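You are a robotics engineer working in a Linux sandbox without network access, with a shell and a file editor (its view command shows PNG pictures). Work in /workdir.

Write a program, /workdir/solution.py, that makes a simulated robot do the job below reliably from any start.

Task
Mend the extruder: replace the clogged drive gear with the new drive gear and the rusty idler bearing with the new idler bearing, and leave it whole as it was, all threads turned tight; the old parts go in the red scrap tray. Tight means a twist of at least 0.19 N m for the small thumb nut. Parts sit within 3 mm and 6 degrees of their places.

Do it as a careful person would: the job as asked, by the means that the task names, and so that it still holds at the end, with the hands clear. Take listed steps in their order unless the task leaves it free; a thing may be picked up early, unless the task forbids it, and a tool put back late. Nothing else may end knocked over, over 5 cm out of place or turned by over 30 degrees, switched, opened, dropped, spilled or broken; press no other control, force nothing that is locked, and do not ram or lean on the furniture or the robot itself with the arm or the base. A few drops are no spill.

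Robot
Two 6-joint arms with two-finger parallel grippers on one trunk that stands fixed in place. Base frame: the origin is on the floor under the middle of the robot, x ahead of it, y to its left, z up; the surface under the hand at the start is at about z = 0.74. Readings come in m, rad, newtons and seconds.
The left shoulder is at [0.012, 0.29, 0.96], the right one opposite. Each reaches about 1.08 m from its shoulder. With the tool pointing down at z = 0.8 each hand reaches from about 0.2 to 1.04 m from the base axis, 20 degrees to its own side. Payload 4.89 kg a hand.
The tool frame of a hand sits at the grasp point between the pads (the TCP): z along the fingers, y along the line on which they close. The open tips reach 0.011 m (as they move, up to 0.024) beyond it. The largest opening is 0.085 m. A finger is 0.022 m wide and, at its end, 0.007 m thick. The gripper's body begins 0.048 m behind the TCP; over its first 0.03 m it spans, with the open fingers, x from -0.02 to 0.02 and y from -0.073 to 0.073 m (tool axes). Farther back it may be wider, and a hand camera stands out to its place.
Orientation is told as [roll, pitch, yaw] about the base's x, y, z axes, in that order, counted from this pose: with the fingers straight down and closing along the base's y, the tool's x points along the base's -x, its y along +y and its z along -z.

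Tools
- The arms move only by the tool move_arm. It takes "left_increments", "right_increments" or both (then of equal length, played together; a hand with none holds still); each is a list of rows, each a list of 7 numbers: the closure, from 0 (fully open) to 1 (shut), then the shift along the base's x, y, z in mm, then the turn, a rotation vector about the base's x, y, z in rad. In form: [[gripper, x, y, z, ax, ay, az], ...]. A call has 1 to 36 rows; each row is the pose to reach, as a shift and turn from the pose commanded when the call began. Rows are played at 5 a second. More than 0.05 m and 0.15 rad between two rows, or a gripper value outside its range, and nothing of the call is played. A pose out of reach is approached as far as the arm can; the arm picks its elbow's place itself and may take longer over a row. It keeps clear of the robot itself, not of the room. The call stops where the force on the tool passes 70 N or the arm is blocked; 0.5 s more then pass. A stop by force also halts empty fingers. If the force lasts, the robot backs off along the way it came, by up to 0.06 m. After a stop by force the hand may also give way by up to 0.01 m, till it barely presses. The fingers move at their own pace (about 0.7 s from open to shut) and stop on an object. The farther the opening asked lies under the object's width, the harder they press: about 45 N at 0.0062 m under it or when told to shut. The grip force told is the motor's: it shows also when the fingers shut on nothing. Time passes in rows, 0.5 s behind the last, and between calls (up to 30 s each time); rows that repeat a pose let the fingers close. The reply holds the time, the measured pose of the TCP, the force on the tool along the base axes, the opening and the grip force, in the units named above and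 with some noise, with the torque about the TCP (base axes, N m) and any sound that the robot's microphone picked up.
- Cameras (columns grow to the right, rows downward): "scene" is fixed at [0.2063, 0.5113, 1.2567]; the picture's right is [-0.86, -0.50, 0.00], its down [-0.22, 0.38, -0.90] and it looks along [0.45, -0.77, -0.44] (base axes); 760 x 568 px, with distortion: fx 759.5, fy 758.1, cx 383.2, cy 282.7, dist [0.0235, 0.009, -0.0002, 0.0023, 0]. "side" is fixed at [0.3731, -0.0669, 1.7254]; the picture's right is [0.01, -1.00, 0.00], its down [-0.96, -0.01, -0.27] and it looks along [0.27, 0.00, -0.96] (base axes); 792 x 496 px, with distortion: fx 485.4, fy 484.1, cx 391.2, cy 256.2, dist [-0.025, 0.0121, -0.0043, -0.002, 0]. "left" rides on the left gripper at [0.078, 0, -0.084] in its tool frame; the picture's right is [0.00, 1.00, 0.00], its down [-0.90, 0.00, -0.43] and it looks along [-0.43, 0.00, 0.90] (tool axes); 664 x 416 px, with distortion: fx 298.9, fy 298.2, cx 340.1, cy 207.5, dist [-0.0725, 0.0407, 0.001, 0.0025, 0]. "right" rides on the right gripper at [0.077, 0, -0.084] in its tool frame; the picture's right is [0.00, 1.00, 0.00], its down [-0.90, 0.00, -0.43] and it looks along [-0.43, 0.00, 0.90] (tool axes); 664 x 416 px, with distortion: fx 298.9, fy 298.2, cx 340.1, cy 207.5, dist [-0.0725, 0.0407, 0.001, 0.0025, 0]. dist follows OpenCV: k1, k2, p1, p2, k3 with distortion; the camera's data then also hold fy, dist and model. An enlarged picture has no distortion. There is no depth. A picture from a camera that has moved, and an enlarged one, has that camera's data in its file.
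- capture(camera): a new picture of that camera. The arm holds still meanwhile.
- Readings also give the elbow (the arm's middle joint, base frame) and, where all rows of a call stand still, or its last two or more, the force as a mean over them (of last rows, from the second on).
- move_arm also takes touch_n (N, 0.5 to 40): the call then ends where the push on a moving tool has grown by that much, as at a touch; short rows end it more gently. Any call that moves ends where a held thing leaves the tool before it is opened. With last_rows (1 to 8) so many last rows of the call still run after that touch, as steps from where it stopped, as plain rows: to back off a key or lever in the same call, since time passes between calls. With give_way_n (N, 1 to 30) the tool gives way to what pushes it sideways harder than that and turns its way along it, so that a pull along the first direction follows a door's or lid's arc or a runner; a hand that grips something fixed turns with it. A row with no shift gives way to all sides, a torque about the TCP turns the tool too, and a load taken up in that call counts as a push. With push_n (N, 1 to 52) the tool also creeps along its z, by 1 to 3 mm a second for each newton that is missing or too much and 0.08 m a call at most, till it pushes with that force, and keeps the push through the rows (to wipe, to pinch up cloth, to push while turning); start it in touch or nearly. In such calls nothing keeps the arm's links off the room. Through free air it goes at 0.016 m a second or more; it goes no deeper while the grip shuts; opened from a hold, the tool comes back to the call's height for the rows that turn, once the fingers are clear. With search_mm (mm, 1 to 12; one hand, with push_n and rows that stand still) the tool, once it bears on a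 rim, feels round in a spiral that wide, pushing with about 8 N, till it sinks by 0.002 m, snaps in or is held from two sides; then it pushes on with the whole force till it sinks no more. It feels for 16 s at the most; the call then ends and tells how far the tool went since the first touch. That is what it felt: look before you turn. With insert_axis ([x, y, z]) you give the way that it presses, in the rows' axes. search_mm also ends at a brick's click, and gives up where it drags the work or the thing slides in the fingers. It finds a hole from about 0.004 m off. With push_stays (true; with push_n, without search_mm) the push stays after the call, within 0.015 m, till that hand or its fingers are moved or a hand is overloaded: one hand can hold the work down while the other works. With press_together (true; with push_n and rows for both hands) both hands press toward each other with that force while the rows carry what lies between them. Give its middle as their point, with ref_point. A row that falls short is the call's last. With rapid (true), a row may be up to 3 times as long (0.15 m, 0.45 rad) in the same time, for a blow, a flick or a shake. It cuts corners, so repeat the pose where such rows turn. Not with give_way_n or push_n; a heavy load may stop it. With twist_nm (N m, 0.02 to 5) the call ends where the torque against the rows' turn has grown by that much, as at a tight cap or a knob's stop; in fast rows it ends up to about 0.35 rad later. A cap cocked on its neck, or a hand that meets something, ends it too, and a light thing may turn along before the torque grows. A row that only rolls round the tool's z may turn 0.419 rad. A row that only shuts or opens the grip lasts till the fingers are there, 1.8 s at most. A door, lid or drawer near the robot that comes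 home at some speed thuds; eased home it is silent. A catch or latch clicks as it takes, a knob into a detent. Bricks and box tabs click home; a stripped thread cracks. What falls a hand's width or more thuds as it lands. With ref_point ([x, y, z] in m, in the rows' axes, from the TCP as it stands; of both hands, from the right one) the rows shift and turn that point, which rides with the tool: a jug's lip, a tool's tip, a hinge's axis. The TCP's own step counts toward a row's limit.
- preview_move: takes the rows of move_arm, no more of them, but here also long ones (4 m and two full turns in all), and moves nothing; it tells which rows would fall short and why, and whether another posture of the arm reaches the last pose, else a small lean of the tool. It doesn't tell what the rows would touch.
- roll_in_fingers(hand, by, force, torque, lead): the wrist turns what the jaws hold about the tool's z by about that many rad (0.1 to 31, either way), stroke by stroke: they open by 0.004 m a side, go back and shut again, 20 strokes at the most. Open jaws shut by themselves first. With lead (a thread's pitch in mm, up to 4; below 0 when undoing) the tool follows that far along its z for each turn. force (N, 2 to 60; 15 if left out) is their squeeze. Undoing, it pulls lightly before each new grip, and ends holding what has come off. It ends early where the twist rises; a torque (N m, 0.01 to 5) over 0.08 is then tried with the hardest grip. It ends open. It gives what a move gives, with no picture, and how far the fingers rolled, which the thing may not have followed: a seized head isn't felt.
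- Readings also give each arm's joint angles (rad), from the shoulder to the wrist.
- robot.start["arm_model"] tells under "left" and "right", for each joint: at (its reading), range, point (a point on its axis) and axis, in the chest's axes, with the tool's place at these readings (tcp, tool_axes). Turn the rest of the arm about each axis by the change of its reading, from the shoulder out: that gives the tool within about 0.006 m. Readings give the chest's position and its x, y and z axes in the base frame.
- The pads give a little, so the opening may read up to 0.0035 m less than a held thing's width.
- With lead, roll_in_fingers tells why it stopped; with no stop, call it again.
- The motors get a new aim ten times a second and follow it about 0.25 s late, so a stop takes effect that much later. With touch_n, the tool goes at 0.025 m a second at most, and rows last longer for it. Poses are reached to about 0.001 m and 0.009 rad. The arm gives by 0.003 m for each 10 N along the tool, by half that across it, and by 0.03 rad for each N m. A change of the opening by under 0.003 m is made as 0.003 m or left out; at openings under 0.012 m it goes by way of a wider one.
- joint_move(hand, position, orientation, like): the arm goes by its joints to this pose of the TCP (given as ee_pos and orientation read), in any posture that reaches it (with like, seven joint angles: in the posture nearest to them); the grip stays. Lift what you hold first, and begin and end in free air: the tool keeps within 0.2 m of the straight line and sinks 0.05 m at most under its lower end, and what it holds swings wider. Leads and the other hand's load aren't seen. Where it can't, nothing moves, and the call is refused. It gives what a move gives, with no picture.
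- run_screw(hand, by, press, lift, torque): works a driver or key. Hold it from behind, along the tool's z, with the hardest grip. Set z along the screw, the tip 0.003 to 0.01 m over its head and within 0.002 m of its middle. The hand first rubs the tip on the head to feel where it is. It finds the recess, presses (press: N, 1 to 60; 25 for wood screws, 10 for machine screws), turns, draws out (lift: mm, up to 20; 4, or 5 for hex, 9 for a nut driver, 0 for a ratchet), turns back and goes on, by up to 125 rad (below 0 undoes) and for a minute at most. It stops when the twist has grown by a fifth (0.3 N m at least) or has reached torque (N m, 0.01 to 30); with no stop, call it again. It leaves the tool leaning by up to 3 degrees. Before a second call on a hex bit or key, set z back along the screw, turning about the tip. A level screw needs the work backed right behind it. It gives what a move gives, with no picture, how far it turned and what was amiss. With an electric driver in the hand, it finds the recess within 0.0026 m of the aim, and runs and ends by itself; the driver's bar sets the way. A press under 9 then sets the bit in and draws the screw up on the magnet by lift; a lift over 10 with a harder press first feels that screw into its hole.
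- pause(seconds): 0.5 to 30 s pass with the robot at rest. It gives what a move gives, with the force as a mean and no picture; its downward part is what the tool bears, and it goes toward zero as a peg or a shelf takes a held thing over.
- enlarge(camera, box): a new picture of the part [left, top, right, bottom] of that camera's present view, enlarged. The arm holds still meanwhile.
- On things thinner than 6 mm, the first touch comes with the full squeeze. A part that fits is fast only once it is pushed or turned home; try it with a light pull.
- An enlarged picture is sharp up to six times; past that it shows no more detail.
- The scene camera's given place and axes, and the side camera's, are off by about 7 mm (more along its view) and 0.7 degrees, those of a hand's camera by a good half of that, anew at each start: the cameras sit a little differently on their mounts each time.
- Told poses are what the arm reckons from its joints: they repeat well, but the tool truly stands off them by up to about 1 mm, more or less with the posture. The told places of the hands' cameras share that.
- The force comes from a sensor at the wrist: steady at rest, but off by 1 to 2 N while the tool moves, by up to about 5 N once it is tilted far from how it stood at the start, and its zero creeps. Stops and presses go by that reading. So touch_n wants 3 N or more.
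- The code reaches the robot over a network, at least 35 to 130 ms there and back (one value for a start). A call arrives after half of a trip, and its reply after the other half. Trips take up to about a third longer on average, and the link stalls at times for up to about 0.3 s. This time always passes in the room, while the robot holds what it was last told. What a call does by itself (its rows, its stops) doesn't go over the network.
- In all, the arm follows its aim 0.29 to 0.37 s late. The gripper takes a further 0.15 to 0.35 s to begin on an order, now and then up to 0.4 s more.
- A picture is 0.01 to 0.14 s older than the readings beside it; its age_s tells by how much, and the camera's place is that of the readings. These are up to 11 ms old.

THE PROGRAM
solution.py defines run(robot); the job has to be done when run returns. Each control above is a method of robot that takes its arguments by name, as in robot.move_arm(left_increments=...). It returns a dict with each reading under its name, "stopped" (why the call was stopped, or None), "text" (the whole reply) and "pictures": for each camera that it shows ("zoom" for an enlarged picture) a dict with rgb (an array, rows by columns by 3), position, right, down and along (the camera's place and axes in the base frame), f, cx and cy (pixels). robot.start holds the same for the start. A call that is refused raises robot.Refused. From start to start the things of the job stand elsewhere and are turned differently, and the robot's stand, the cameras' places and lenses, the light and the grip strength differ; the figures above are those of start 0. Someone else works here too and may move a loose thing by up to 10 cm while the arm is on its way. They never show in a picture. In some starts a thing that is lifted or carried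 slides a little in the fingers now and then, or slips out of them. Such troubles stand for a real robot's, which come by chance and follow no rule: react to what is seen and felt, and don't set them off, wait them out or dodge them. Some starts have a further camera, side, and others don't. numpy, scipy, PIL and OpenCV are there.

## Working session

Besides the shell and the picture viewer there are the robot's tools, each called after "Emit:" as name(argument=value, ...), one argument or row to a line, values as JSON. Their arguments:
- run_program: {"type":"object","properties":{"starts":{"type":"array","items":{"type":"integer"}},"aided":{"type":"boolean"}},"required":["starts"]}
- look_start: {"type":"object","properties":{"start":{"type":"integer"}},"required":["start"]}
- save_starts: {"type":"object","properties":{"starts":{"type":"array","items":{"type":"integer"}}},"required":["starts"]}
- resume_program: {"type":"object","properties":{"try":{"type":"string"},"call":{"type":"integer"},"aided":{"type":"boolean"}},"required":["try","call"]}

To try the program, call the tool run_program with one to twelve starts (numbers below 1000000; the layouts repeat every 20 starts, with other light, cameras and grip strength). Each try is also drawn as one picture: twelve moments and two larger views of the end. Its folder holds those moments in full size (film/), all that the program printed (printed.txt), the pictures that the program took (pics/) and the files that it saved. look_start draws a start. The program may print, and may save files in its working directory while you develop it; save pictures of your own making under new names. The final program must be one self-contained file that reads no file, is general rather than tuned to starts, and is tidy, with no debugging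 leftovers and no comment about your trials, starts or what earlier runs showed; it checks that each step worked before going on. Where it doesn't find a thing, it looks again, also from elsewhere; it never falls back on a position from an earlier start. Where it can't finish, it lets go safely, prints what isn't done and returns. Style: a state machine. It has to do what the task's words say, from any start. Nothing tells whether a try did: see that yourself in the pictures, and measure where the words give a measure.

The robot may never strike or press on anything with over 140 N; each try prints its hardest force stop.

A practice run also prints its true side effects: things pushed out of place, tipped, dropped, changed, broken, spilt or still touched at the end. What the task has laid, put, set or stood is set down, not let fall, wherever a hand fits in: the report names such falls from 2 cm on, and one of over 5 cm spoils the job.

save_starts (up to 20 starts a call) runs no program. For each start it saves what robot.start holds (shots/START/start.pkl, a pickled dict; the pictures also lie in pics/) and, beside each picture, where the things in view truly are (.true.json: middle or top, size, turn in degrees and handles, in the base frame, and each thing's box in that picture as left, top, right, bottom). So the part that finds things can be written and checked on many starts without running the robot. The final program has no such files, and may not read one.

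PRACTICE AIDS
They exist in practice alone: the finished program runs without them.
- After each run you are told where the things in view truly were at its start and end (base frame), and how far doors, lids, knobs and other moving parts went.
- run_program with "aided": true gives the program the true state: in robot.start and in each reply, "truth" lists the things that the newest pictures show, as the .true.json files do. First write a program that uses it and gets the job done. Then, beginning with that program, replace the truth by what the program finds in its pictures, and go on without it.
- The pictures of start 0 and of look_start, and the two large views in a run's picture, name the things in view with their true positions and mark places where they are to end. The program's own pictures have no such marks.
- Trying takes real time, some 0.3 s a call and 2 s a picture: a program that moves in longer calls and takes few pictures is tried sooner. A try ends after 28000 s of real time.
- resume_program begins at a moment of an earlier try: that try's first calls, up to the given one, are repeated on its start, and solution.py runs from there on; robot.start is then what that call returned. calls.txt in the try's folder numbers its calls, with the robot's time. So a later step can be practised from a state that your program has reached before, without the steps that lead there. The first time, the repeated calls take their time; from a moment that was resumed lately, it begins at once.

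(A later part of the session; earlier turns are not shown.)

```bash
cd /workdir; cat src/p2_vision.py
```

```text
# --------------------------------------------------------------------------
# Pictures, and fitting shapes to their edges
# --------------------------------------------------------------------------

Fit = namedtuple("Fit", "pose quality")
Match = namedtuple("Match", "view points pixels normals strength scale")

# How a thing looks from afar: a patch of this size at this height, in one of
# these tints.  `light` weighs lightness; past `limit` a tint is just "another".
Look = namedtuple("Look", "half_x half_y height yaws tints light limit")
ROUND, ANY_YAW = np.zeros(1), np.radians(np.arange(0, 180, 5))
ORANGE, YELLOW, GREY = (0.55, 0.72, -0.3), (-0.05, 1.5, 0.2), (-0.17, -0.3, 0.1)
COVER_LOOK = Look(46 * MM, 16 * MM, 26 * MM, ANY_YAW, [ORANGE, YELLOW, (0.25, 1.0, 0.0)], 0.3, 0.8)
DECK_LOOK = Look(47 * MM, 24 * MM, DECK_TOP, ANY_YAW, [(-0.16, -0.32, -1.5)], 0.6, 0.7)
NUT_LOOK = Look(12 * MM, 12 * MM, 10 * MM, ROUND, [YELLOW, (-0.05, 0.9, 0.2)], 0.3, 0.8)
NEW_GEAR_LOOK = Look(9 * MM, 9 * MM, 10 * MM, ROUND, [(0.07, 0.55, -0.42), (0.0, 0.6, 0.2)], 0.5, 0.6)
NEW_BEARING_LOOK = Look(10 * MM, 10 * MM, 10 * MM, ROUND, [(-0.38, -0.62, -0.4)], 0.5, 0.6)
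OLD_GEAR_LOOK = Look(9 * MM, 9 * MM, 10 * MM, ROUND, [(-0.05, -0.05, -0.8)], 0.7, 0.6)
OLD_BEARING_LOOK = Look(11 * MM, 11 * MM, 10 * MM, ROUND, [(0.1, -0.2, -0.9), (0.5, 0.2, -0.9)], 0.7, 0.6)
SCRAP_LOOK = Look(70 * MM, 55 * MM, 14 * MM, ANY_YAW, [(1.2, -0.34, -1.1)], 0.1, 1.0)
SPARES_LOOK = Look(100 * MM, 80 * MM, 5 * MM, ANY_YAW, [GREY], 0.15, 0.3)
LEAFLET_LOOK = Look(15 * MM, 210 * MM, 0.0, np.radians(np.arange(-40, 41, 2)), [GREY], 0.15, 0.3)
SEARCH_AREA = ((0.2, 1.05), (-0.62, 0.62))


def camera_pose(picture):
    axes = np.array([picture["right"], picture["down"], picture["along"]], float).T
    return Pose(picture["position"], Rotation.from_matrix(axes).as_matrix())


class View:
    """A hand camera's picture.

    `told` is the camera's told pose and `mount` how it truly sits against that;
    `blinds` are sets of points whose hulls block the view (fingers, a held part).
    """

    def __init__(self, picture, told, mount, blinds=()):
        self.rgb = np.asarray(picture["rgb"], np.float32)
        self.smooth = cv2.GaussianBlur(self.rgb, (0, 0), 0.8)
        self.focal = np.array([picture["f"], picture.get("fy") or picture["f"]])
        self.centre = np.array([picture["cx"], picture["cy"]])
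        self.lens = picture.get("dist")
        self.told, self.mount = told, mount
        self.clear = np.zeros(self.rgb.shape[:2], np.float32)
        self.clear[4:-4, 4:-4] = 1
        self.clear = self.without(blinds).clear

    def without(self, blinds):
        """The same view with more of it blocked."""
        blocked = np.zeros(self.clear.shape, np.uint8)
        for points in blinds:
            cv2.fillConvexPoly(blocked, cv2.convexHull(self.project(points).astype(np.int32)), 1)
        view = copy(self)
        view.clear = self.clear * (1 - cv2.dilate(blocked, np.ones((5, 5), np.uint8)))
        return view

    @property
    def camera(self):
        return self.told * self.mount

    def project(self, points, camera=None):
        local = (camera or self.camera).inverse()(points)
        flat = np.clip(local[..., :2] / np.maximum(local[..., 2:], MM), -1.6, 1.6)
        if self.lens is not None:
            k1, k2, p1, p2, k3 = self.lens
            x, y = flat[..., 0], flat[..., 1]
            r2 = x * x + y * y
            gain = 1 + r2 * (k1 + r2 * (k2 + r2 * k3))
            flat = np.stack([x * gain + 2 * p1 * x * y + p2 * (r2 + 2 * x * x),
                             y * gain + 2 * p2 * x * y + p1 * (r2 + 2 * y * y)], axis=-1)
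        return flat * self.focal + self.centre

    def pixel_size(self, point):
        return self.camera.inverse()(point)[..., 2] / self.focal[0]

    def shows(self, points):
        """Which points lie in the picture and are not behind the gripper."""
        return sample(self.clear, self.project(points)) > 0.5

    def tints(self, points):
        """Redness, yellowness and lightness at these points, as logarithms."""
        red, green, blue = np.moveaxis(np.log(sample(self.smooth, self.project(points)) + 12), -1, 0)
        return np.stack([red - green, green - blue, green], axis=-1)

    def trace(self, shape, pose):
        """The shape's visible outline: its points, their pixels and their normals in the picture."""
        points, tangents = shape.silhouette(pose.inverse()(self.camera.at))
        seen = self.shows(pose(points))
        points, tangents = points[seen], tangents[seen]
        pixels = self.project(pose(points))
        along = self.project(pose(points + 0.1 * MM * tangents)) - pixels
        normals = along[:, ::-1] * [-1, 1] / np.maximum(norm(along), 1e-9)[:, None]
        return points, pixels, normals

    def edge_field(self, blur):
        """Per pixel, the direction (as a double angle) of the edge there, fading out on weak ones."""
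        image = cv2.GaussianBlur(self.rgb, (0, 0), blur)
        dx, dy = (cv2.Sobel(image, cv2.CV_32F, i, 1 - i, scale=blur / 8) for i in (1, 0))
        field = np.dstack([(dx * dx - dy * dy).sum(2), (2 * dx * dy).sum(2)])
        return field / ((dx * dx + dy * dy).sum(2, keepdims=True) + 5.0 ** 2)


def sample(image, pixels):
    """The image's values at these pixels, whatever the shape of their array."""
    flat = np.asarray(pixels, np.float32).reshape(-1, 2)
    if not len(flat):
        return np.zeros(pixels.shape[:-1] + image.shape[2:])
    grid = np.resize(flat, (-(-len(flat) // 1000), 1000, 2))
    values = cv2.remap(image, grid, None, cv2.INTER_LINEAR, borderMode=cv2.BORDER_REPLICATE)
    return values.reshape(grid.size // 2, -1)[:len(flat)].reshape(pixels.shape[:-1] + image.shape[2:])


def slide(view, shape, poses, reach, grain=0.6 * MM):
    """Of these poses, each slid up to `reach` on its level, the one that best lies on edges."""
    scale = view.pixel_size(poses[0].at + UP * shape.highs.mean())
    blur = max(0.9, grain / scale)
    field = view.edge_field(blur)
    steps = np.arange(-reach, reach + 1e-9, blur * scale)
    shifts = np.array([(x, y, 0.0) for x, y in product(steps, steps) if np.hypot(x, y) <= reach])
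    fits = [Fit(poses[0], -1.0)]
    for pose in poses:
        points, pixels, normals = view.trace(shape, pose)
        if len(points) < 12:
            continue
        some = np.linspace(0, len(points) - 1, min(len(points), 160)).astype(int)
        rates = [(view.project(pose(points[some]) + MM * axis) - pixels[some]) / MM
                 for axis in np.eye(3)[:2]]
        moved = pixels[some] + shifts[:, :1, None] * rates[0] + shifts[:, 1:2, None] * rates[1]
        nx, ny = normals[some].T
        agreement = np.sum(sample(field, moved) * np.c_[nx * nx - ny * ny, 2 * nx * ny], axis=-1)
        scores = np.mean(np.maximum(agreement, 0) ** 2, axis=1)
        fits.append(Fit(Pose(pose.at + shifts[scores.argmax()], pose.axes), scores.max()))
    return best(fits)


def match(view, shape, pose, reach):
    """For each visible outline point, the likeliest edge across it within about `reach`."""
    points, pixels, normals = view.trace(shape, pose)
    scale = view.pixel_size(pose.at + UP * shape.highs.mean())
    spread = max(reach / scale, 1.5)
    offsets = np.arange(-np.ceil(2 * spread) - 1, np.ceil(2 * spread) + 1.1, 0.5)
    across = pixels[:, None] + offsets[:, None] * normals[:, None]
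    tangents = normals[:, None, ::-1] * [-1, 1]
    profile = sum(sample(view.smooth, across + side * tangents) for side in (-1.5, 0, 1.5)) / 3
    slope = norm(profile[:, 2:] - profile[:, :-2])
    before, middle, after = slope[:, :-2], slope[:, 1:-1], slope[:, 2:]
    merit = np.sqrt(middle) * np.exp(-0.5 * (offsets[2:-2] / spread) ** 2)
    merit *= (middle >= before) & (middle >= after)
    peak = (np.arange(len(points)), merit.argmax(axis=1))
    bend = np.minimum(before[peak] - 2 * middle[peak] + after[peak], -1e-6)
    found = offsets[2:-2][peak[1]] + np.clip(0.25 * (before[peak] - after[peak]) / bend, -0.5, 0.5)
    strength = np.clip((middle[peak] - 2.5) / 6, 0, 1) * (merit[peak] > 0)
    return Match(view, points, pixels + found[:, None] * normals, normals, strength, scale)


def misfit(found, pose, mount):
    """How far each outline point lies from its edge, in metres at the thing."""
    pixels = found.view.project(pose(found.points), found.view.told * mount)
    return np.sum((pixels - found.pixels) * found.normals, axis=1) * found.scale


def adjust(matches, pose, mount, doubt, tolerance):
    """Robust least squares for the pose and the mount; `doubt` says how far each of their 12 numbers may stray."""
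    free = np.flatnonzero(doubt)
    strength = np.concatenate([found.strength for found in matches])

    def misfits(step):
        return np.concatenate([misfit(found, pose.nudged(step[:6]), mount.nudged(step[6:]))
                               for found in matches])

    step = np.zeros(12)
    for _ in range(4):
        errors = misfits(step)
        rates = np.array([misfits(step + 1e-5 * np.eye(12)[i]) - errors for i in free]).T / 1e-5
        weights = strength / (1 + (errors / tolerance) ** 2) ** 2 / (0.5 * MM) ** 2
        prior = 1 / np.asarray(doubt)[free] ** 2
        step[free] -= np.linalg.solve(rates.T @ (weights[:, None] * rates) + np.diag(prior),
                                      rates.T @ (weights * errors) + prior * step[free])
    return pose.nudged(step[:6]), mount.nudged(step[6:])


def quality(view, shape, pose):
    """The share of the visible outline that lies on an edge."""
    found = match(view, shape, pose, 0.3 * MM)
    if len(found.points) < max(12, 0.15 * len(shape.points)):
        return 0.0
    close = np.abs(misfit(found, pose, view.mount)) < max(0.25 * MM, 0.8 * found.scale)
    return float(np.mean(close * found.strength))


def refine(views, shape, pose, doubt, reach=1.2 * MM):
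    """Settle the shape on the edges that are near it."""
    for share in (1.0, 0.6, 0.4, 0.25, 0.25):
        matches = [match(view, shape, pose, share * reach) for view in views]
        tolerance = max(share * reach, 0.7 * matches[0].scale)
        pose, _ = adjust(matches, pose, views[0].mount, np.r_[doubt, np.zeros(6)], tolerance)
    return Fit(pose, min(quality(view, shape, pose) for view in views))


def best(fits):
    return max(fits, key=lambda fit: fit.quality)


def search(view, shape, guesses, reach, doubt):
    """The shape's best fit within `reach` of one of the guesses."""
    size = min(shape.edges[0].half_y, 0.04)
    rough = slide(view, shape, guesses, reach, grain=0.3 * MM + 0.02 * size)
    return best(refine([view], shape, rough.pose, doubt, 0.6 * MM + share * size) for share in (0.035, 0.01))


def unlikeness(tints, look):
    """How far these tints (against the table's) are from the nearest of a thing's."""
    weights = np.array([1.0, 1.0, look.light])
    return np.min([norm((tints - tint) * weights) for tint in look.tints], axis=0)


def table_grid(cell, height):
    xs, ys = (np.arange(low, high, cell) for low, high in SEARCH_AREA)
    return np.stack(np.meshgrid(xs, ys, [height], indexing="ij"), axis=-1)[:, :, 0]


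def patches(view, wood, look, table, count):
    """The places in the view where a patch of this look stands out most, best first."""
    cell = np.clip(max(look.half_x, look.half_y) / 12, 2 * MM, 4 * MM)
    grid = table_grid(cell, table + look.height)
    seen = view.shows(grid).astype(np.float32)
    unlike = np.minimum(unlikeness(view.tints(grid) - wood, look), look.limit).astype(np.float32)
    border = np.clip(min(look.half_x, look.half_y), 8 * MM, 16 * MM)
    span = int((np.hypot(look.half_x, look.half_y) + 1.5 * border) / cell)
    around = np.stack(np.mgrid[-span:span + 1, -span:span + 1, 0:1], axis=-1)[:, :, 0] * cell
    outline = Prism(0, 0, look.half_x, look.half_y, min(look.half_x, look.half_y, 12 * MM), 0, 0)

    def mean(region):
        kernel = region.astype(np.float32) / region.sum()
        share, total = (cv2.filter2D(image, -1, kernel, borderType=cv2.BORDER_CONSTANT)
                        for image in (seen, unlike * seen))
        return total / np.maximum(share, 1e-3), share

    scores = []
    for yaw in look.yaws:
        distance = outline.side_distance(Pose.level([0, 0, 0], -yaw)(around))
        inside, inside_share = mean(distance <= 0)
        outside, outside_share = mean((distance > 0.2 * border) & (distance < 1.2 * border))
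        scores.append((outside - inside) * np.clip(2.5 * np.minimum(inside_share, outside_share) - 1, 0, 1))
    contrast, yaws = np.max(scores, axis=0), look.yaws[np.argmax(scores, axis=0)]
    found = []
    while len(found) < count and contrast.max() > 0.12 * look.limit:
        peak = np.unravel_index(contrast.argmax(), contrast.shape)
        found.append(Pose.level(grid[peak] - look.height * UP, yaws[peak]))
        contrast[apart(grid, grid[peak]) < max(look.half_x, look.half_y) + border] = 0
    return found


def wood_tint(view):
    grid = table_grid(0.01, TABLE)
    return np.median(view.tints(grid[view.shows(grid) & (apart(grid, [0.5, 0.0]) < 0.4)]), axis=0)


def table_top(views, wood):
    """Points of the table, and how far each is from its edge or from the end of what the views show of it."""
    cell = 5 * MM
    grid = table_grid(cell, TABLE)
    bare = np.any([view.shows(grid) & (norm((view.tints(grid) - wood) * [1, 1, 0.15]) < 0.2) for view in views], axis=0)
    bare = cv2.morphologyEx(np.pad(bare, 1).astype(np.uint8), cv2.MORPH_OPEN, np.ones((5, 5), np.uint8))
    outline = max(cv2.findContours(bare, cv2.RETR_EXTERNAL, cv2.CHAIN_APPROX_SIMPLE)[0], key=cv2.contourArea)
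    top = cv2.fillConvexPoly(np.zeros_like(bare), cv2.convexHull(outline), 1)
    inland = cell * cv2.distanceTransform(top, cv2.DIST_L2, 5)[1:-1:3, 1:-1:3]
    return grid[::3, ::3][inland > 0], inland[inland > 0]
```

```bash
cd /workdir; cat src/p3_arm.py src/p4_things.py
```

```text
# --------------------------------------------------------------------------
# An arm with its gripper and camera
# --------------------------------------------------------------------------

class Trouble(Exception):
    """A step did not go as planned."""


class Arm:
    """Poses are those of the hand frame: at the grasp point, z up the fingers, the camera toward -x."""

    WIDEST = 0.085
    REACH = (0.28, 0.88)
    WRIST_RANGE = 2.65
    WRIST_OFFSET = 0.133
    GIVE = 0.33 * MM
    ROW_SHIFT, ROW_CARRY, ROW_TURN, ROW_ROLL, ROWS = 0.045, 0.025, 0.14, 0.41, 36

    def __init__(self, robot, readings, side):
        self.robot, self.readings, self.side = robot, readings, side
        self.sign = 1 if side == "left" else -1
        self.base = np.add(readings["chest position"], readings["arm_model"][side]["point"][0])
        self.aim = self.pose
        self.width = min(self.opening, self.WIDEST)
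        self.picture = readings["pictures"].get(side) or robot.capture(camera=side)["pictures"][side]
        self.camera = self.pose.inverse() * camera_pose(self.picture)
        self.mount = ORIGIN
        self.table = TABLE
        self.wood = None
        self.held = self.grip = self.bite = None

    def reading(self, name):
        return np.array(self.readings[f"{self.side}_{name}"], float)

    @property
    def pose(self):
        axes = Rotation.from_euler("xyz", self.reading("orientation")).as_matrix()
        return Pose(self.reading("ee_pos"), axes)

    @property
    def opening(self):
        return float(self.reading("opening"))

    @property
    def force(self):
        """The force on the tool: the mean over the last still rows, where there is one."""
        steady = f"{self.side}_mean force" in self.readings
        return self.reading("mean force" if steady else "wrist_force")

    @property
    def slipped(self):
        return self.held is not None and self.opening < self.bite - 3.5 * MM

    def hold(self, part, pose, bite):
        """From now on the part, which is at this pose and `bite` wide between the pads, goes with the hand."""
        self.held, self.grip, self.bite = part, self.aim.inverse() * pose, bite

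    def points(self, width=0.0):
        """Points all over the hand and what it holds, in the hand frame."""
        if self.held:
            return np.vstack([hand_points(self.bite), self.grip(self.held.hull)])
        return hand_points(max(self.width, width))

    def reaches(self, point):
        distance = apart(point, self.base)
        return (self.REACH[0] < distance) & (distance < self.REACH[1])

    def middle_yaw(self, point):
        """The yaw at which the wrist is in the middle of its range, over this point."""
        dx, dy = point[:2] - self.base[:2]
        return np.arctan2(dy, dx) + self.sign * np.arcsin(self.WRIST_OFFSET / np.hypot(dx, dy))

    def can_turn_to(self, yaw, point):
        return abs(wrap(yaw - self.middle_yaw(point))) <= self.WRIST_RANGE

    def line(self, start, end, step=ROW_SHIFT):
        """Poses from start to end, turning the way round that the wrist allows."""
        yaws = [self.middle_yaw(pose.at) + wrap(pose.yaw - self.middle_yaw(pose.at)) for pose in (start, end)]
        leans = [turn_vector(turn(-pose.yaw * UP) @ pose.axes) for pose in (start, end)]
        angle = np.hypot(yaws[1] - yaws[0], norm(leans[1] - leans[0]))
        count = int(np.ceil(max(norm(end.at - start.at) / step, angle / self.ROW_TURN, 1e-6)))
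        return [Pose(start.at + share * (end.at - start.at),
                     turn((yaws[0] + share * (yaws[1] - yaws[0])) * UP)
                     @ turn(leans[0] + share * (leans[1] - leans[0])))
                for share in np.arange(1, count + 1) / count]

    def roll(self, start, angle, rise=0.0):
        """Poses that turn the hand about its fingers and raise it as they go."""
        count = max(1, int(np.ceil(abs(angle) / self.ROW_ROLL)))
        return [start.nudged(share * np.r_[rise * UP, angle * UP]) for share in np.arange(1, count + 1) / count]

    def increments(self, poses, widths):
        rows, before = [], np.zeros(3)
        for pose, width in zip(poses, widths):
            vector = turn_vector(pose.axes @ self.aim.axes.T)
            if norm(vector - before) > np.pi:
                vector *= 1 - 2 * np.pi / norm(vector)
            rows.append([float(x) for x in (1 - width / self.WIDEST, *(pose.at - self.aim.at) / MM, *vector)])
            before = vector
        return rows

    def play(self, poses, widths=None, **options):
        """Go through these poses.  Tells whether a touch, a twist or a push ended it early."""
        widths = np.broadcast_to(self.width if widths is None else widths, len(poses))
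        for first in range(0, len(poses), self.ROWS):
            rows = slice(first, first + self.ROWS)
            reply = self.robot.move_arm(**{f"{self.side}_increments": self.increments(poses[rows], widths[rows])},
                                        **options)
            self.readings.pop(f"{self.side}_mean force", None)
            self.readings.update(reply)
            self.width = float(widths[rows][-1])
            self.aim = self.pose if reply["stopped"] else poses[rows][-1]
            if self.slipped:
                raise Trouble(f"the {self.held.name} slipped out of the {self.side} hand")
            if reply["stopped"]:
                if not options:
                    raise Trouble(f"the {self.side} arm was stopped: {reply['stopped']}")
                return True
        return False

    def move(self, *poses, width=None, settle=True, careful=False):
        """Go through free air by way of these poses; if `careful`, slowly and stopping at a touch."""
        rows, step = [], 5 * MM if careful else self.ROW_CARRY if self.held else self.ROW_SHIFT
        for pose in poses:
            rows += self.line(rows[-1] if rows else self.aim, pose, step) + [pose]
        if self.play(rows + [rows[-1]] if settle else rows[:-1], width, **({"touch_n": 6} if careful else {})):
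            raise Trouble(f"the {self.side} hand met something on its way")
        if settle:
            error = self.pose.at - self.aim.at
            if norm(error) > 8 * MM:
                self.aim = self.pose
                raise Trouble(f"the {self.side} arm fell short of its aim")
            share = 0.4 if norm(error) < 1.5 * MM else 1.0
            self.aim = self.aim.nudged(share * np.r_[error, turn_vector(self.pose.axes @ self.aim.axes.T)])

    def feel(self, pose, step=1.5 * MM, force=4.0):
        """Go slowly toward the pose; tells whether something was touched on the way."""
        return self.play(self.line(self.aim, pose, step), touch_n=force)

    def push(self, force, rows, **options):
        """Press straight down with this force, ease off again, and tell the pose that was reached."""
        self.play([self.aim] * rows, push_n=force, insert_axis=[0, 0, -1], **options)
        level, reached = self.aim, self.pose
        self.aim = Pose(at_height(level.at, reached.at[2]), level.axes)
        for _ in range(6):
            if self.force[2] < 3:
                break
            eased = self.aim.raised(self.force[2] * self.GIVE)
            self.play(self.line(self.aim, eased, 3 * MM) + [eased] * 2, touch_n=40)
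            self.aim = Pose(at_height(level.at, self.pose.at[2]), level.axes)
        return reached

    def set_fingers(self, width):
        self.play([self.aim], width)

    def look(self, points=None, in_hand=False):
        """A picture, enlarged round these points if any; with `in_hand`, all in the hand frame."""
        if points is None:
            picture = self.robot.capture(camera=self.side)["pictures"][self.side]
        else:
            picture = self.robot.enlarge(camera=self.side, box=self.box(points, in_hand))["pictures"]["zoom"]
        blinds = [prism.shell(8 * MM) for prism in finger_solids(self.opening)]
        if in_hand:
            return View(picture, self.camera, self.mount, blinds)
        if self.held:
            blinds += [self.grip(prism.shell(8 * MM)) for prism in self.held.shape.solids]
        told = camera_pose(picture)
        return View(picture, told, self.mount, [(told * self.camera.inverse())(points) for points in blinds])

    def box(self, points, in_hand):
        """The part of the camera's picture that shows these points."""
        view = View(self.picture, self.camera if in_hand else self.pose * self.camera, self.mount)
        size = np.array(view.rgb.shape[1::-1])
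        pixels = np.clip(view.project(points), 0, size)
        low, high = pixels.min(axis=0), pixels.max(axis=0)
        span = size * np.clip(np.max((high - low + 6) / size), 1 / 6, 1)
        corner = np.clip((low + high - span) / 2, 0, size - span)
        return [int(x) for x in (*corner, *(corner + span))]



# --------------------------------------------------------------------------
# The things on the table
# --------------------------------------------------------------------------

# A way to take a part: the hand's pose, the part's width between the pads, and
# how much room (as a length) it would have to gain to be preferred.
Grip = namedtuple("Grip", "pose width cost")


class Thing:
    """While it is `lost`, its pose is only where it was last known to be."""

    def __init__(self, name, shape, look):
        self.name, self.shape, self.look = name, shape, look
        self.pose, self.lost = None, True
        self.hull = np.vstack([prism.shell(8 * MM) for prism in shape.solids])


class Part(Thing):
    """A thing that has a seat on the extruder, on a peg whose top is at the height `entry`.

    It is gripped with the finger tips `lift` above its foot, and is safely on its
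    peg once its foot is `catch` below the entry.  While it is `mounted` it stands
    `rise` above its seat.  `stances` are the ways it can rest, upright first.
    """

    def __init__(self, name, shape, look, seat, entry, lift, catch, mounted):
        super().__init__(name, shape, look)
        self.seat, self.entry, self.lift, self.catch = Pose(seat), entry, lift, catch
        self.mounted, self.lost, self.rise = mounted, not mounted, 0.0
        self.width = 2 * shape.solids[0].half_y
        self.height = shape.solids[0].high
        self.centre = self.height / 2 * UP
        self.spins = np.arange(6) * LOBE / 6 if shape is NUT else [0.0]

    @property
    def middle(self):
        return self.pose(self.centre)

    def resting(self, axes):
        """Its pose when it rests, turned so, on level ground with its middle over the origin."""
        return Pose(-at_height(axes @ self.centre, (self.hull @ axes[2]).min()), axes)

    def upright_grip(self, foot, yaw, offset=0.0):
        return Pose.level(foot + offset * heading(yaw) + (self.lift + finger_length(self.width)) * UP, yaw)


class RoundPart(Part):
    """A nut, a gear or a bearing: alike from both faces."""

    def __init__(self, *details):
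        super().__init__(*details)
        self.stances = [[self.resting(turn(spin * UP)) for spin in self.spins]] + [
            [self.resting(turn(yaw * UP) @ turn([0, -lean, 0]) @ turn(LOBE / 2 * UP))
             for yaw in np.radians(np.arange(0, 360, 15))] for lean in (np.pi / 2, 1.2, 0.8, 0.4)]

    def grips(self, ground):
        """Across its middle; one that lies is taken off centre, so that it can be tipped onto its face."""
        if self.pose.tilt < 0.25:
            ways = [(yaw, self.width, 0.0, self.height / 2 - self.lift, 4.5 * MM, 0.0)
                    for yaw in np.radians(np.arange(-165, 181, 15))]
        else:
            along = np.arctan2(*self.pose.axes[1::-1, 2])
            ways = [(along + half * np.pi, self.width, 4 * MM, 4.5 * MM, 3 * MM, 0.0) for half in (0, 1)]
            if self.pose.tilt > 1.4:
                ways += [(along + half * np.pi, self.height, 0.0, 4.5 * MM, 3 * MM, 6 * MM) for half in (-0.5, 0.5)]
        for (yaw, width, offset, depth, spare, cost), pitch, shift, shallow in product(
                ways, (0, 1, -1), (0, 1, -1), (0, 1)):
            tips = Pose.level(self.middle, yaw, 0.4 * pitch) * Pose([6 * MM * shift - offset, 0, shallow * spare - depth])
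            corner = tips.at[2] - 11 * MM * np.sin(tips.tilt)
            yield Grip(tips.raised(max(0.0, ground + 1.5 * MM - corner)).backed(finger_length(width)), width,
                       cost + (5 * abs(pitch) + 2.5 * abs(shift) + 4 * shallow) * MM)


class Cover(Part):
    """`holds` are its grips in its own frame: from above, from below, and by either long edge of its plate."""

    def __init__(self, *details):
        super().__init__(*details)
        self.stances = [[self.resting(turn(swing * UP) @ turn([lean, 0, 0])) for swing in np.linspace(-0.2, 0.2, 9)]
                        for lean in (0.0, 1.15, -1.15, np.pi, 0.0)]
        thickness = COVER_PLATE.high - COVER_PLATE.low
        tips = [Grip(Pose([x * MM, 0, self.lift]), self.width, abs(x) * 0.1 * MM) for x in (0, -28, 28)]
        tips += [Grip(Pose([x * MM, 0, self.height - MM], turn([np.pi, 0, 0])), self.width, 0.0) for x in (-28, 28)]
        tips += [Grip(Pose([x * MM, side * 4 * MM, self.height - thickness / 2], turn([-side * np.pi / 2, 0, 0])),
                      thickness, 0.0) for x in (-16, 16) for side in (-1, 1)]
        self.holds = [grip._replace(pose=grip.pose.backed(finger_length(grip.width)) * roll)
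                      for grip in tips for roll in (ORIGIN, HALF_TURN)]

    def grips(self, ground):
        grips = [hold._replace(pose=self.pose * hold.pose) for hold in self.holds]
        return [grip for grip in grips if grip.pose.tilt < 0.85]
```

```bash
cd /workdir; sed -n 1,400p src/p5_job.py
```

```text
# --------------------------------------------------------------------------
# The job
# --------------------------------------------------------------------------

class Job:
    CARRY, TRAVEL, OVER_LEAFLET, SURVEY = 0.075, 0.155, 0.33, 0.42
    FAIR_FIT, GOOD_FIT, SURE_FIT = 0.42, 0.55, 0.72
    PITCH, THREAD = 1 * MM, 6 * MM
    PULL = 5.5
    TIGHT, TIGHT_ENOUGH = 0.30, 0.225
    ATTEMPTS = 8

    def __init__(self, robot):
        self.robot = robot
        readings = dict(robot.start)
        self.left, self.right = self.arms = [Arm(robot, readings, side) for side in ("left", "right")]
        self.leaflet = Thing("leaflet", LEAFLET, LEAFLET_LOOK)
        self.body = Thing("extruder", Shape(BODY_EDGES, BODY_SOLIDS), DECK_LOOK)
        self.scrap = Thing("scrap tray", SCRAP_TRAY, SCRAP_LOOK)
        self.spares = Thing("spares tray", SPARES_TRAY, SPARES_LOOK)
        self.nuts = [RoundPart(f"{which} thumb nut", NUT, NUT_LOOK, [end * STUD_X * MM, 0, COVER_TOP], STUD_TOP,
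                               2 * MM, 4 * MM, True) for which, end in (("first", -1), ("second", 1))]
        self.cover = Cover("cover", COVER, COVER_LOOK, [0, 0, DECK_TOP], STUD_TOP, 16.5 * MM, 5 * MM, True)
        gear = ([-PEG_X * MM, 0, DECK_TOP], PEG_TOP, 5.5 * MM, 4 * MM)
        bearing = ([PEG_X * MM, 0, DECK_TOP + 2 * MM], PEG_TOP, 2 * MM, 1 * MM)
        self.old_gear = RoundPart("clogged gear", GEAR, OLD_GEAR_LOOK, *gear, True)
        self.old_bearing = RoundPart("rusty bearing", BEARING, OLD_BEARING_LOOK, *bearing, True)
        self.new_gear = RoundPart("new gear", GEAR, NEW_GEAR_LOOK, *gear, False)
        self.new_bearing = RoundPart("new bearing", BEARING, NEW_BEARING_LOOK, *bearing, False)
        self.parts = [self.cover, *self.nuts, self.old_gear, self.old_bearing, self.new_gear, self.new_bearing]
        self.things = [self.leaflet, self.body, self.scrap, self.spares, *self.parts]
        self.spots = self.inland = None
        self.ends_known = False

    # ---- the state machine -----------------------------------------------

    def states(self):
        first, second = self.nuts
        return [
            ("find everything", self.survey),
            ("calibrate the left camera", lambda: self.calibrate(self.left)),
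            ("calibrate the right camera", lambda: self.calibrate(self.right)),
            ("take the first thumb nut off", lambda: self.take_nut_off(first)),
            ("take the second thumb nut off", lambda: self.take_nut_off(second)),
            ("take the cover off", self.take_cover_off),
            ("tell the gear's end from the bearing's", self.tell_ends),
            ("scrap the clogged gear", lambda: self.scrap_part(self.old_gear)),
            ("scrap the rusty bearing", lambda: self.scrap_part(self.old_bearing)),
            ("fit the new gear", lambda: self.fit_part(self.new_gear)),
            ("fit the new bearing", lambda: self.fit_part(self.new_bearing)),
            ("fit the cover", lambda: self.fit_part(self.cover)),
            ("tighten the first thumb nut", lambda: self.put_nut_on(first)),
            ("tighten the second thumb nut", lambda: self.put_nut_on(second)),
            ("check that the first thumb nut is still tight", lambda: self.put_nut_on(first)),
            ("check that the old parts are in the scrap tray", self.inspect_scrap),
        ]

    def run(self, state=0):
        """Each state leads to the next; trouble leads through recovery back to the same state."""
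        states, attempts = self.states(), 0
        while state < len(states) and attempts < self.ATTEMPTS:
            name, action = states[state]
            try:
                if attempts:
                    self.recover()
                action()
                print(f"done: {name}")
                state, attempts = state + 1, 0
            except (Trouble, self.robot.Refused) as trouble:
                print(f"trouble at '{name}': {trouble}")
                attempts += 1
        self.leave()
        for name, _ in states[state:]:
            print(f"NOT DONE: {name}")

    def recover(self):
        """Back to empty hands in free air, with the places of all things known."""
        self.free_hands()
        self.find(self.body, self.scrap)
        for part in self.parts:
            if part.lost:
                self.seek(part)
            if not part.mounted and part.middle[2] > TABLE + DECK_TOP:
                self.park_part(self.pick(part, self.body.pose.at))

    def free_hands(self):
        for arm in sorted(self.arms, key=lambda arm: arm.held is not None):
            self.withdraw(arm)
        for arm in self.arms:
            if arm.held:
                self.park_part(arm)

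    def withdraw(self, arm):
        """Back out of wherever the hand is; a part that has slipped or that sticks is left behind."""
        arm.aim = arm.pose
        if arm.held and (arm.slipped or arm.held.mounted):
            self.let_go(arm, lost=True)
        if arm.aim.at[2] < arm.table + self.TRAVEL - 5 * MM or arm.aim.tilt > 0.6:
            if not arm.held:
                arm.set_fingers(min(arm.opening + 8 * MM, arm.WIDEST))
            clear = arm.aim.backed(45 * MM)
            if arm.feel(clear, 4 * MM, 7.0) and arm.held:
                self.let_go(arm, lost=True)
            arm.move(clear, settle=False)

    def leave(self):
        for step in (self.free_hands, self.free_hands, lambda: self.rest(self.left), lambda: self.rest(self.right)):
            try:
                step()
            except (Trouble, self.robot.Refused) as trouble:
                print(f"trouble in clearing the hands: {trouble}")

    # ---- getting about -----------------------------------------------------

    def other(self, arm):
        return self.left if arm is self.right else self.right

    @property
    def worker(self):
        """The arm that works on the extruder."""
        return self.right if self.right.reaches(self.body.pose.at) else self.left

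    def placed(self, thing):
        """Where a thing stands, as far as known."""
        if thing not in self.parts:
            return thing.pose
        if thing.mounted:
            return self.body.pose and self.body.pose * thing.seat.raised(thing.rise)
        return None if thing.lost else thing.pose

    def room(self, points, but=None, floor=0.0):
        """How far each point is from the things, leaving one out, and all that is lower than `floor`."""
        room = np.ones(len(points))
        for thing in self.things:
            pose = self.placed(thing)
            if pose and thing is not but:
                local = pose.inverse()(points)
                for prism in thing.shape.solids:
                    if pose.tilt > 0.1 or pose.at[2] + prism.high > floor:
                        room = np.minimum(room, prism.distance(local))
        return room

    def travel(self, arm, pose, width=None, settle=True):
        """Up, across and down to a pose in free air, no higher than is needed to clear things."""
        points = arm.points(width or 0.0)[::2]
        levels = [self.CARRY] * (arm.held is not None) + [self.TRAVEL, self.OVER_LEAFLET]
        for heights in sorted(product(levels, repeat=2), key=sum):
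            ends = [end.raised(max(0.0, arm.table + height - end.at[2]))
                    for end, height in zip((arm.aim, pose), heights)]
            if self.room(np.vstack([step(points) for step in [ends[0], *arm.line(*ends, 0.02)]])).min() > 10 * MM:
                break
        way = [end for end, low in zip(ends, (arm.aim, pose)) if end.at[2] > low.at[2] + 3 * MM]
        arm.move(*way, pose, width=width, settle=settle)

    def rest(self, arm):
        pose = Pose.level([0.48, 0.46 * arm.sign, TABLE + self.OVER_LEAFLET], 0.0)
        if norm(arm.aim.at - pose.at) > 0.02:
            self.travel(arm, pose, settle=False)

    def go(self, arm, pose, width=None):
        """Travel there, with the other arm out of the way."""
        self.rest(self.other(arm))
        self.travel(arm, pose, width)

    def hover(self, arm, point, yaw, width=None):
        self.go(arm, Pose.level(at_height(point, arm.table + self.TRAVEL), yaw), width)

    def visit(self, arm, part, width=None, aside=0.0):
        """Hover over the part's seat, or beside it, and measure the extruder from there."""
        yaw = 0.0 if part in self.nuts else self.axis_yaw(arm)
        across = heading(yaw + np.pi / 2)
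        self.hover(arm, self.body.pose(part.seat.at) - np.copysign(aside, across[0]) * across, yaw, width)
        self.measure_body(arm)

    def axis_yaw(self, arm):
        """A yaw with the fingers closing across the extruder, the camera on the robot's side if it can be."""
        yaws = [wrap(self.body.pose.yaw), wrap(self.body.pose.yaw + np.pi)]
        return min(yaws, key=lambda yaw: abs(yaw) + 0.3 * abs(wrap(yaw - arm.aim.yaw))
                   + 9 * (not arm.can_turn_to(yaw, self.body.pose.at)))

    # ---- finding and measuring ---------------------------------------------

    def floors(self, arm):
        """The level faces that a part can rest on, from the highest down, as heights and tests of points."""
        faces = [(self.body, COVER_PLATE, COVER_TOP)] * self.cover.mounted
        faces += [(self.body, DECK, DECK_TOP), (self.body, BASE, BASE.high)]
        faces += [(tray, tray.shape.edges[0], TRAY_FLOOR) for tray in (self.scrap, self.spares)]
        for thing, prism, height in faces:
            if thing.pose:
                yield arm.table + height, lambda point: prism.side_distance(thing.pose.inverse()(point)) < 0
        yield arm.table, lambda point: True

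    def ground(self, arm, point):
        """The height of the floor that is next under a point."""
        return next((z for z, covers in self.floors(arm) if z < point[2] and covers(point)), arm.table)

    def landing(self, arm, eye, point, height):
        """Where a thing stands, if its spot at this height is seen in line with the point."""
        for z, covers in self.floors(arm):
            seen = eye + (point - eye) * (z + height - eye[2]) / (point[2] - eye[2])
            if covers(seen):
                return at_height(seen, z)

    def body_shape(self, with_parts=False):
        """The extruder as it now is; the parts on it hide some of it, and may lend their edges."""
        edges = BODY_EDGES + (PEG_EDGES if self.ends_known and not self.cover.mounted else [])
        solids = list(BODY_SOLIDS)
        for part in self.parts:
            if part.mounted:
                place = part.seat.raised(part.rise).at
                solids += [prism.moved(place) for prism in part.shape.solids]
                if with_parts and part is self.cover:
                    edges += [prism.moved(place) for prism in part.shape.edges[:3]]
                if with_parts and part in self.nuts:
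                    edges.append(part.shape.edges[1].moved(place))
        return Shape(edges, solids)

    def locate(self, view, shape, guess, reach, swing, rise=2 * MM):
        """Fit a shape that stands within `reach` and `swing` of the guess, and about `rise` above or below it."""
        steps = int(np.ceil(swing * shape.edges[0].half_y / (1.5 * MM)))
        guesses = [guess.nudged(np.r_[0, 0, 0, yaw * UP]) for yaw in np.linspace(-swing, swing, 2 * steps + 1)]
        return search(view, shape, guesses, reach, [0.01, 0.01, rise, 0, 0, 0.1])

    def locate_flat(self, view, thing, guess, reach, swing):
        """The same for a tray or the leaflet, which is then slid along the line of sight onto the table."""
        pose, quality = self.locate(view, thing.shape, guess, reach, swing)
        ray = pose.at - view.camera.at
        return Fit(Pose(pose.at + ray * (guess.at[2] - pose.at[2]) / ray[2], pose.axes), quality)

    def make_out(self, arm, part, spot, reach, rise=2 * MM):
        """Fit a loose part that rests, whichever way up, within `reach` of a level pose on the ground."""
        view = arm.look(spot(padded(np.vstack([stance[0](part.hull) for stance in part.stances[:2]]), reach)))
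        fits = []
        for stance in part.stances:
            lean = 0.15 if fits else 0.0
            fits.append(search(view, part.shape, [spot * pose for pose in stance], reach,
                               [0.01, 0.01, rise, lean, lean, 0.1]))
            if fits[0].quality > self.SURE_FIT:
                break
        return best(fits)

    def outlooks(self):
        """Places to look from, and whether they are close enough to search the extruder itself."""
        far = [(arm, Pose.level([x, y, TABLE + self.SURVEY], 0.0, pitch), False) for arm, x, y, pitch in
               [(self.right, 0.57, -0.04, -0.05), (self.right, 0.60, -0.04, 0.3),
                (self.left, 0.58, 0.26, 0.05), (self.right, 0.58, -0.3, 0.05),
                (self.left, 0.70, 0.12, 0.2), (self.right, 0.70, -0.15, 0.2),
                (self.left, 0.45, 0.25, 0.3), (self.right, 0.45, -0.25, 0.3)]]
        yield from far[:2]
        if not self.body.lost:
            arm, centre = self.worker, at_height(self.body.pose.at, TABLE)
            for angle in (0.0, 1.3, 2.5, -1.3, -2.5):
                yield arm, Pose.level(centre, arm.middle_yaw(centre) + angle) * Pose([-0.03, 0, 0.21]), True
        yield from far[2:]

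    def overlook(self, arm, pose):
        self.go(arm, pose, arm.WIDEST)
        view = arm.look()
        if arm.wood is None:
            arm.wood = wood_tint(view)
        return view

    def find(self, *things):
        """Look from one place after another till those of the things that are lost are found."""
        for arm, pose, close in self.outlooks():
            if any(thing.lost and (thing in self.parts or not close) for thing in things):
                view = self.overlook(arm, pose)
                for thing in things:
                    if thing.lost:
                        self.spot(arm, view, thing, close)
        for thing in things:
            if thing.lost and thing not in (self.leaflet, self.spares):
                raise Trouble(f"cannot find the {thing.name}")

    def spot(self, arm, view, thing, close):
        """Note the thing's pose if this view shows it."""
        look = COVER_LOOK._replace(height=COVER_TOP) if thing is self.body and self.cover.mounted else thing.look
        known = [part for part in self.parts if not (part.mounted and self.body.lost)]
        known += [self.leaflet] + [self.body] * (not close)
        unknown = view.without([self.placed(other)(other.hull) for other in known
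                                if self.placed(other) and not other.lost])
        for guess in patches(unknown, arm.wood, look, arm.table, 3):
            if thing is self.leaflet:
                guess = Pose.level(guess([-look.half_x, 0, 0]), guess.yaw, -LEAFLET_SLOPE)
                fit = self.locate_flat(view, thing, guess, 0.04, 0.03)
            elif thing in (self.scrap, self.spares):
                fit = self.locate_flat(view, thing, guess, 0.012, 0.06)
            elif thing is self.body:
                if thing.pose and abs(wrap(guess.yaw - thing.pose.yaw)) > np.pi / 2:
                    guess = guess * HALF_TURN
                shape = self.body_shape(with_parts=all(nut.mounted for nut in self.nuts))
                fit = self.locate(arm.look(guess(padded(thing.hull, 0.012))), shape, guess, 0.012, 0.12, 8 * MM)
            else:
                foot = self.landing(arm, view.camera.at, guess(look.height * UP), look.height)
                fit = self.make_out(arm, thing, Pose(foot, guess.axes), 0.006 + thing.height / 2, 8 * MM)
            if fit.quality > self.GOOD_FIT:
                thing.pose, thing.lost = fit.pose, False
                return

    def seek(self, part):
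        """Find a lost part again: back on its peg, or wherever it has come to rest."""
        seat_taken = any(other.mounted and norm(other.seat.at - part.seat.at) < MM for other in self.parts)
        if part.pose and not seat_taken and apart(part.middle, self.body.pose(part.seat.at)) < 0.06:
            self.visit(self.worker, part, 0.05)
            self.look_at_peg(self.worker, part)
        self.find(part)

    def look_at_peg(self, arm, part):
        """See whether the part is on its peg, and how far above its seat."""
        seat = self.body.pose * part.seat
        rises = np.arange(0, part.entry - part.seat.at[2] + MM, MM)
        view = arm.look(seat(padded(np.vstack([part.hull, part.hull + rises[-1] * UP]), 3 * MM)))
        guesses = [seat.nudged(np.r_[rise * UP, spin * UP]) for rise in rises for spin in part.spins]
        rough = slide(view, part.shape, guesses, 0.0)
        part.pose, quality = refine([view], part.shape, rough.pose, [0.1 * MM, 0.1 * MM, 0.01, 0, 0, 0.1], 0.8 * MM)
        part.mounted, part.lost = quality > self.FAIR_FIT, quality <= self.FAIR_FIT
        part.rise = max(0.0, part.pose.at[2] - seat.at[2])

    def confirm(self, thing, fit):
        """Take over the fit if it shows that the thing is still about where it was."""
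        if fit.quality < self.FAIR_FIT:
            thing.lost = True
            raise Trouble(f"the {thing.name} is not where it was")
        thing.pose = fit.pose

    def measure_body(self, arm):
        guess, shape = Pose.level(at_height(self.body.pose.at, arm.table), self.body.pose.yaw), self.body_shape()
        view = arm.look(guess(padded(self.body.hull, 6 * MM)))
        fit = self.locate(view, shape, guess, 6 * MM, 0.05, 0.0)
        if fit.quality < self.SURE_FIT:
            fit = best([fit, self.locate(view, shape, guess, 12 * MM, 0.25, 0.0)])
        self.confirm(self.body, fit)

    def measure_tray(self, arm):
        self.hover(arm, self.scrap.pose.at + [0.02, 0, 0], 0.0)
        guess = Pose(at_height(self.scrap.pose.at, arm.table), self.scrap.pose.axes)
        view = arm.look(guess(padded(self.scrap.hull, 0.015)))
        self.confirm(self.scrap, self.locate_flat(view, self.scrap, guess, 0.015, 0.06))

    def measure_part(self, arm, part, reach):
        foot = at_height(part.middle, self.ground(arm, part.middle))
        self.confirm(part, self.make_out(arm, part, Pose.level(foot, np.arctan2(*part.pose.axes[1::-1, 0])), reach))

    def measure_grip(self, arm):
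        """Bring up to date how the held part sits in the fingers; False if it cannot be made out."""
        part = arm.held
        view = arm.look(arm.grip(padded(part.hull, 4 * MM)), in_hand=True)
        doubt = [0.01, 0.01, 0.01, 0.01, 0.2, 0.1]
        guesses = [arm.grip * Pose.level(ORIGIN.at, spin) for spin in part.spins]
        fit = refine([view], part.shape, slide(view, part.shape, guesses, 2 * MM, 0.4 * MM).pose, doubt, 0.8 * MM)
        if fit.quality < self.SURE_FIT:
            middle = fit.pose * Pose(part.centre)
            guesses = [middle.nudged(np.array([0, 0, rise, 0, pitch, 0])) * Pose(-part.centre)
                       for rise in np.arange(-9, 7, 3) * MM for pitch in np.arange(-4, 5) * 0.13]
            fit = best([fit, refine([view], part.shape, slide(view, part.shape, guesses, 10 * MM).pose, doubt)])
        if fit.quality > self.FAIR_FIT:
            arm.grip = fit.pose
        return fit.quality > self.FAIR_FIT

    # ---- picking up and setting down -----------------------------------------

    def best_grip(self, arm, part, liked_yaw):
        """The plainest grip that leaves the hand room on its way in, and its camera a view of the part."""
        def cost(grip):
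            return grip.cost + 1.5 * MM * abs(wrap(grip.pose.yaw - liked_yaw))

        merit, choice, enough = -1.0, None, 10 * MM
        for grip in sorted(part.grips(self.ground(arm, part.middle)), key=cost):
            if enough - cost(grip) > merit and arm.can_turn_to(grip.pose.yaw, part.middle):
                hand = hand_points(grip.width + 12 * MM)
                way = np.vstack([grip.pose.backed(back)(hand[hand[:, 2] < 0.13]) for back in (0.0, 0.02, 0.04)])
                sight = np.linspace(part.middle, grip.pose.backed(0.06)(arm.camera.at), 30)[3:]
                room = min(enough, self.room(way, part, way[:, 2].min() - MM).min(),
                           max(self.room(sight, part).min(), 0.0) + 3 * MM)
                if room - cost(grip) > merit:
                    merit, choice = room - cost(grip), grip
        if not choice:
            raise Trouble(f"there is no way to grip the {part.name}")
        return choice

    def close_on(self, arm, part, pose, width):
        """Come in round the part and grip it."""
        if arm.feel(pose, step=3 * MM) and norm(arm.aim.at - pose.at) > 2.5 * MM:
            raise Trouble(f"the fingers met something on their way to the {part.name}")
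        arm.set_fingers(0.0)
        if abs(arm.opening - width) > 2.5 * MM:
            part.pose, part.mounted, part.lost = self.placed(part) or part.pose, False, True
            raise Trouble(f"the fingers did not close on the {part.name}")

    def pick(self, part, goal):
        """Pick up a loose part, looking from above and again from close by, and tell with which arm."""
        arm = max(self.arms, key=lambda arm: arm.reaches(part.middle) * (2 + arm.reaches(goal))
                  - apart(arm.base, part.middle))

        def above(grip):
            return grip.pose.backed(max(0.05, arm.table + self.TRAVEL - grip.pose.at[2]))

        grip = self.best_grip(arm, part, 0.0)
        self.go(arm, above(grip), grip.width + 20 * MM)
```

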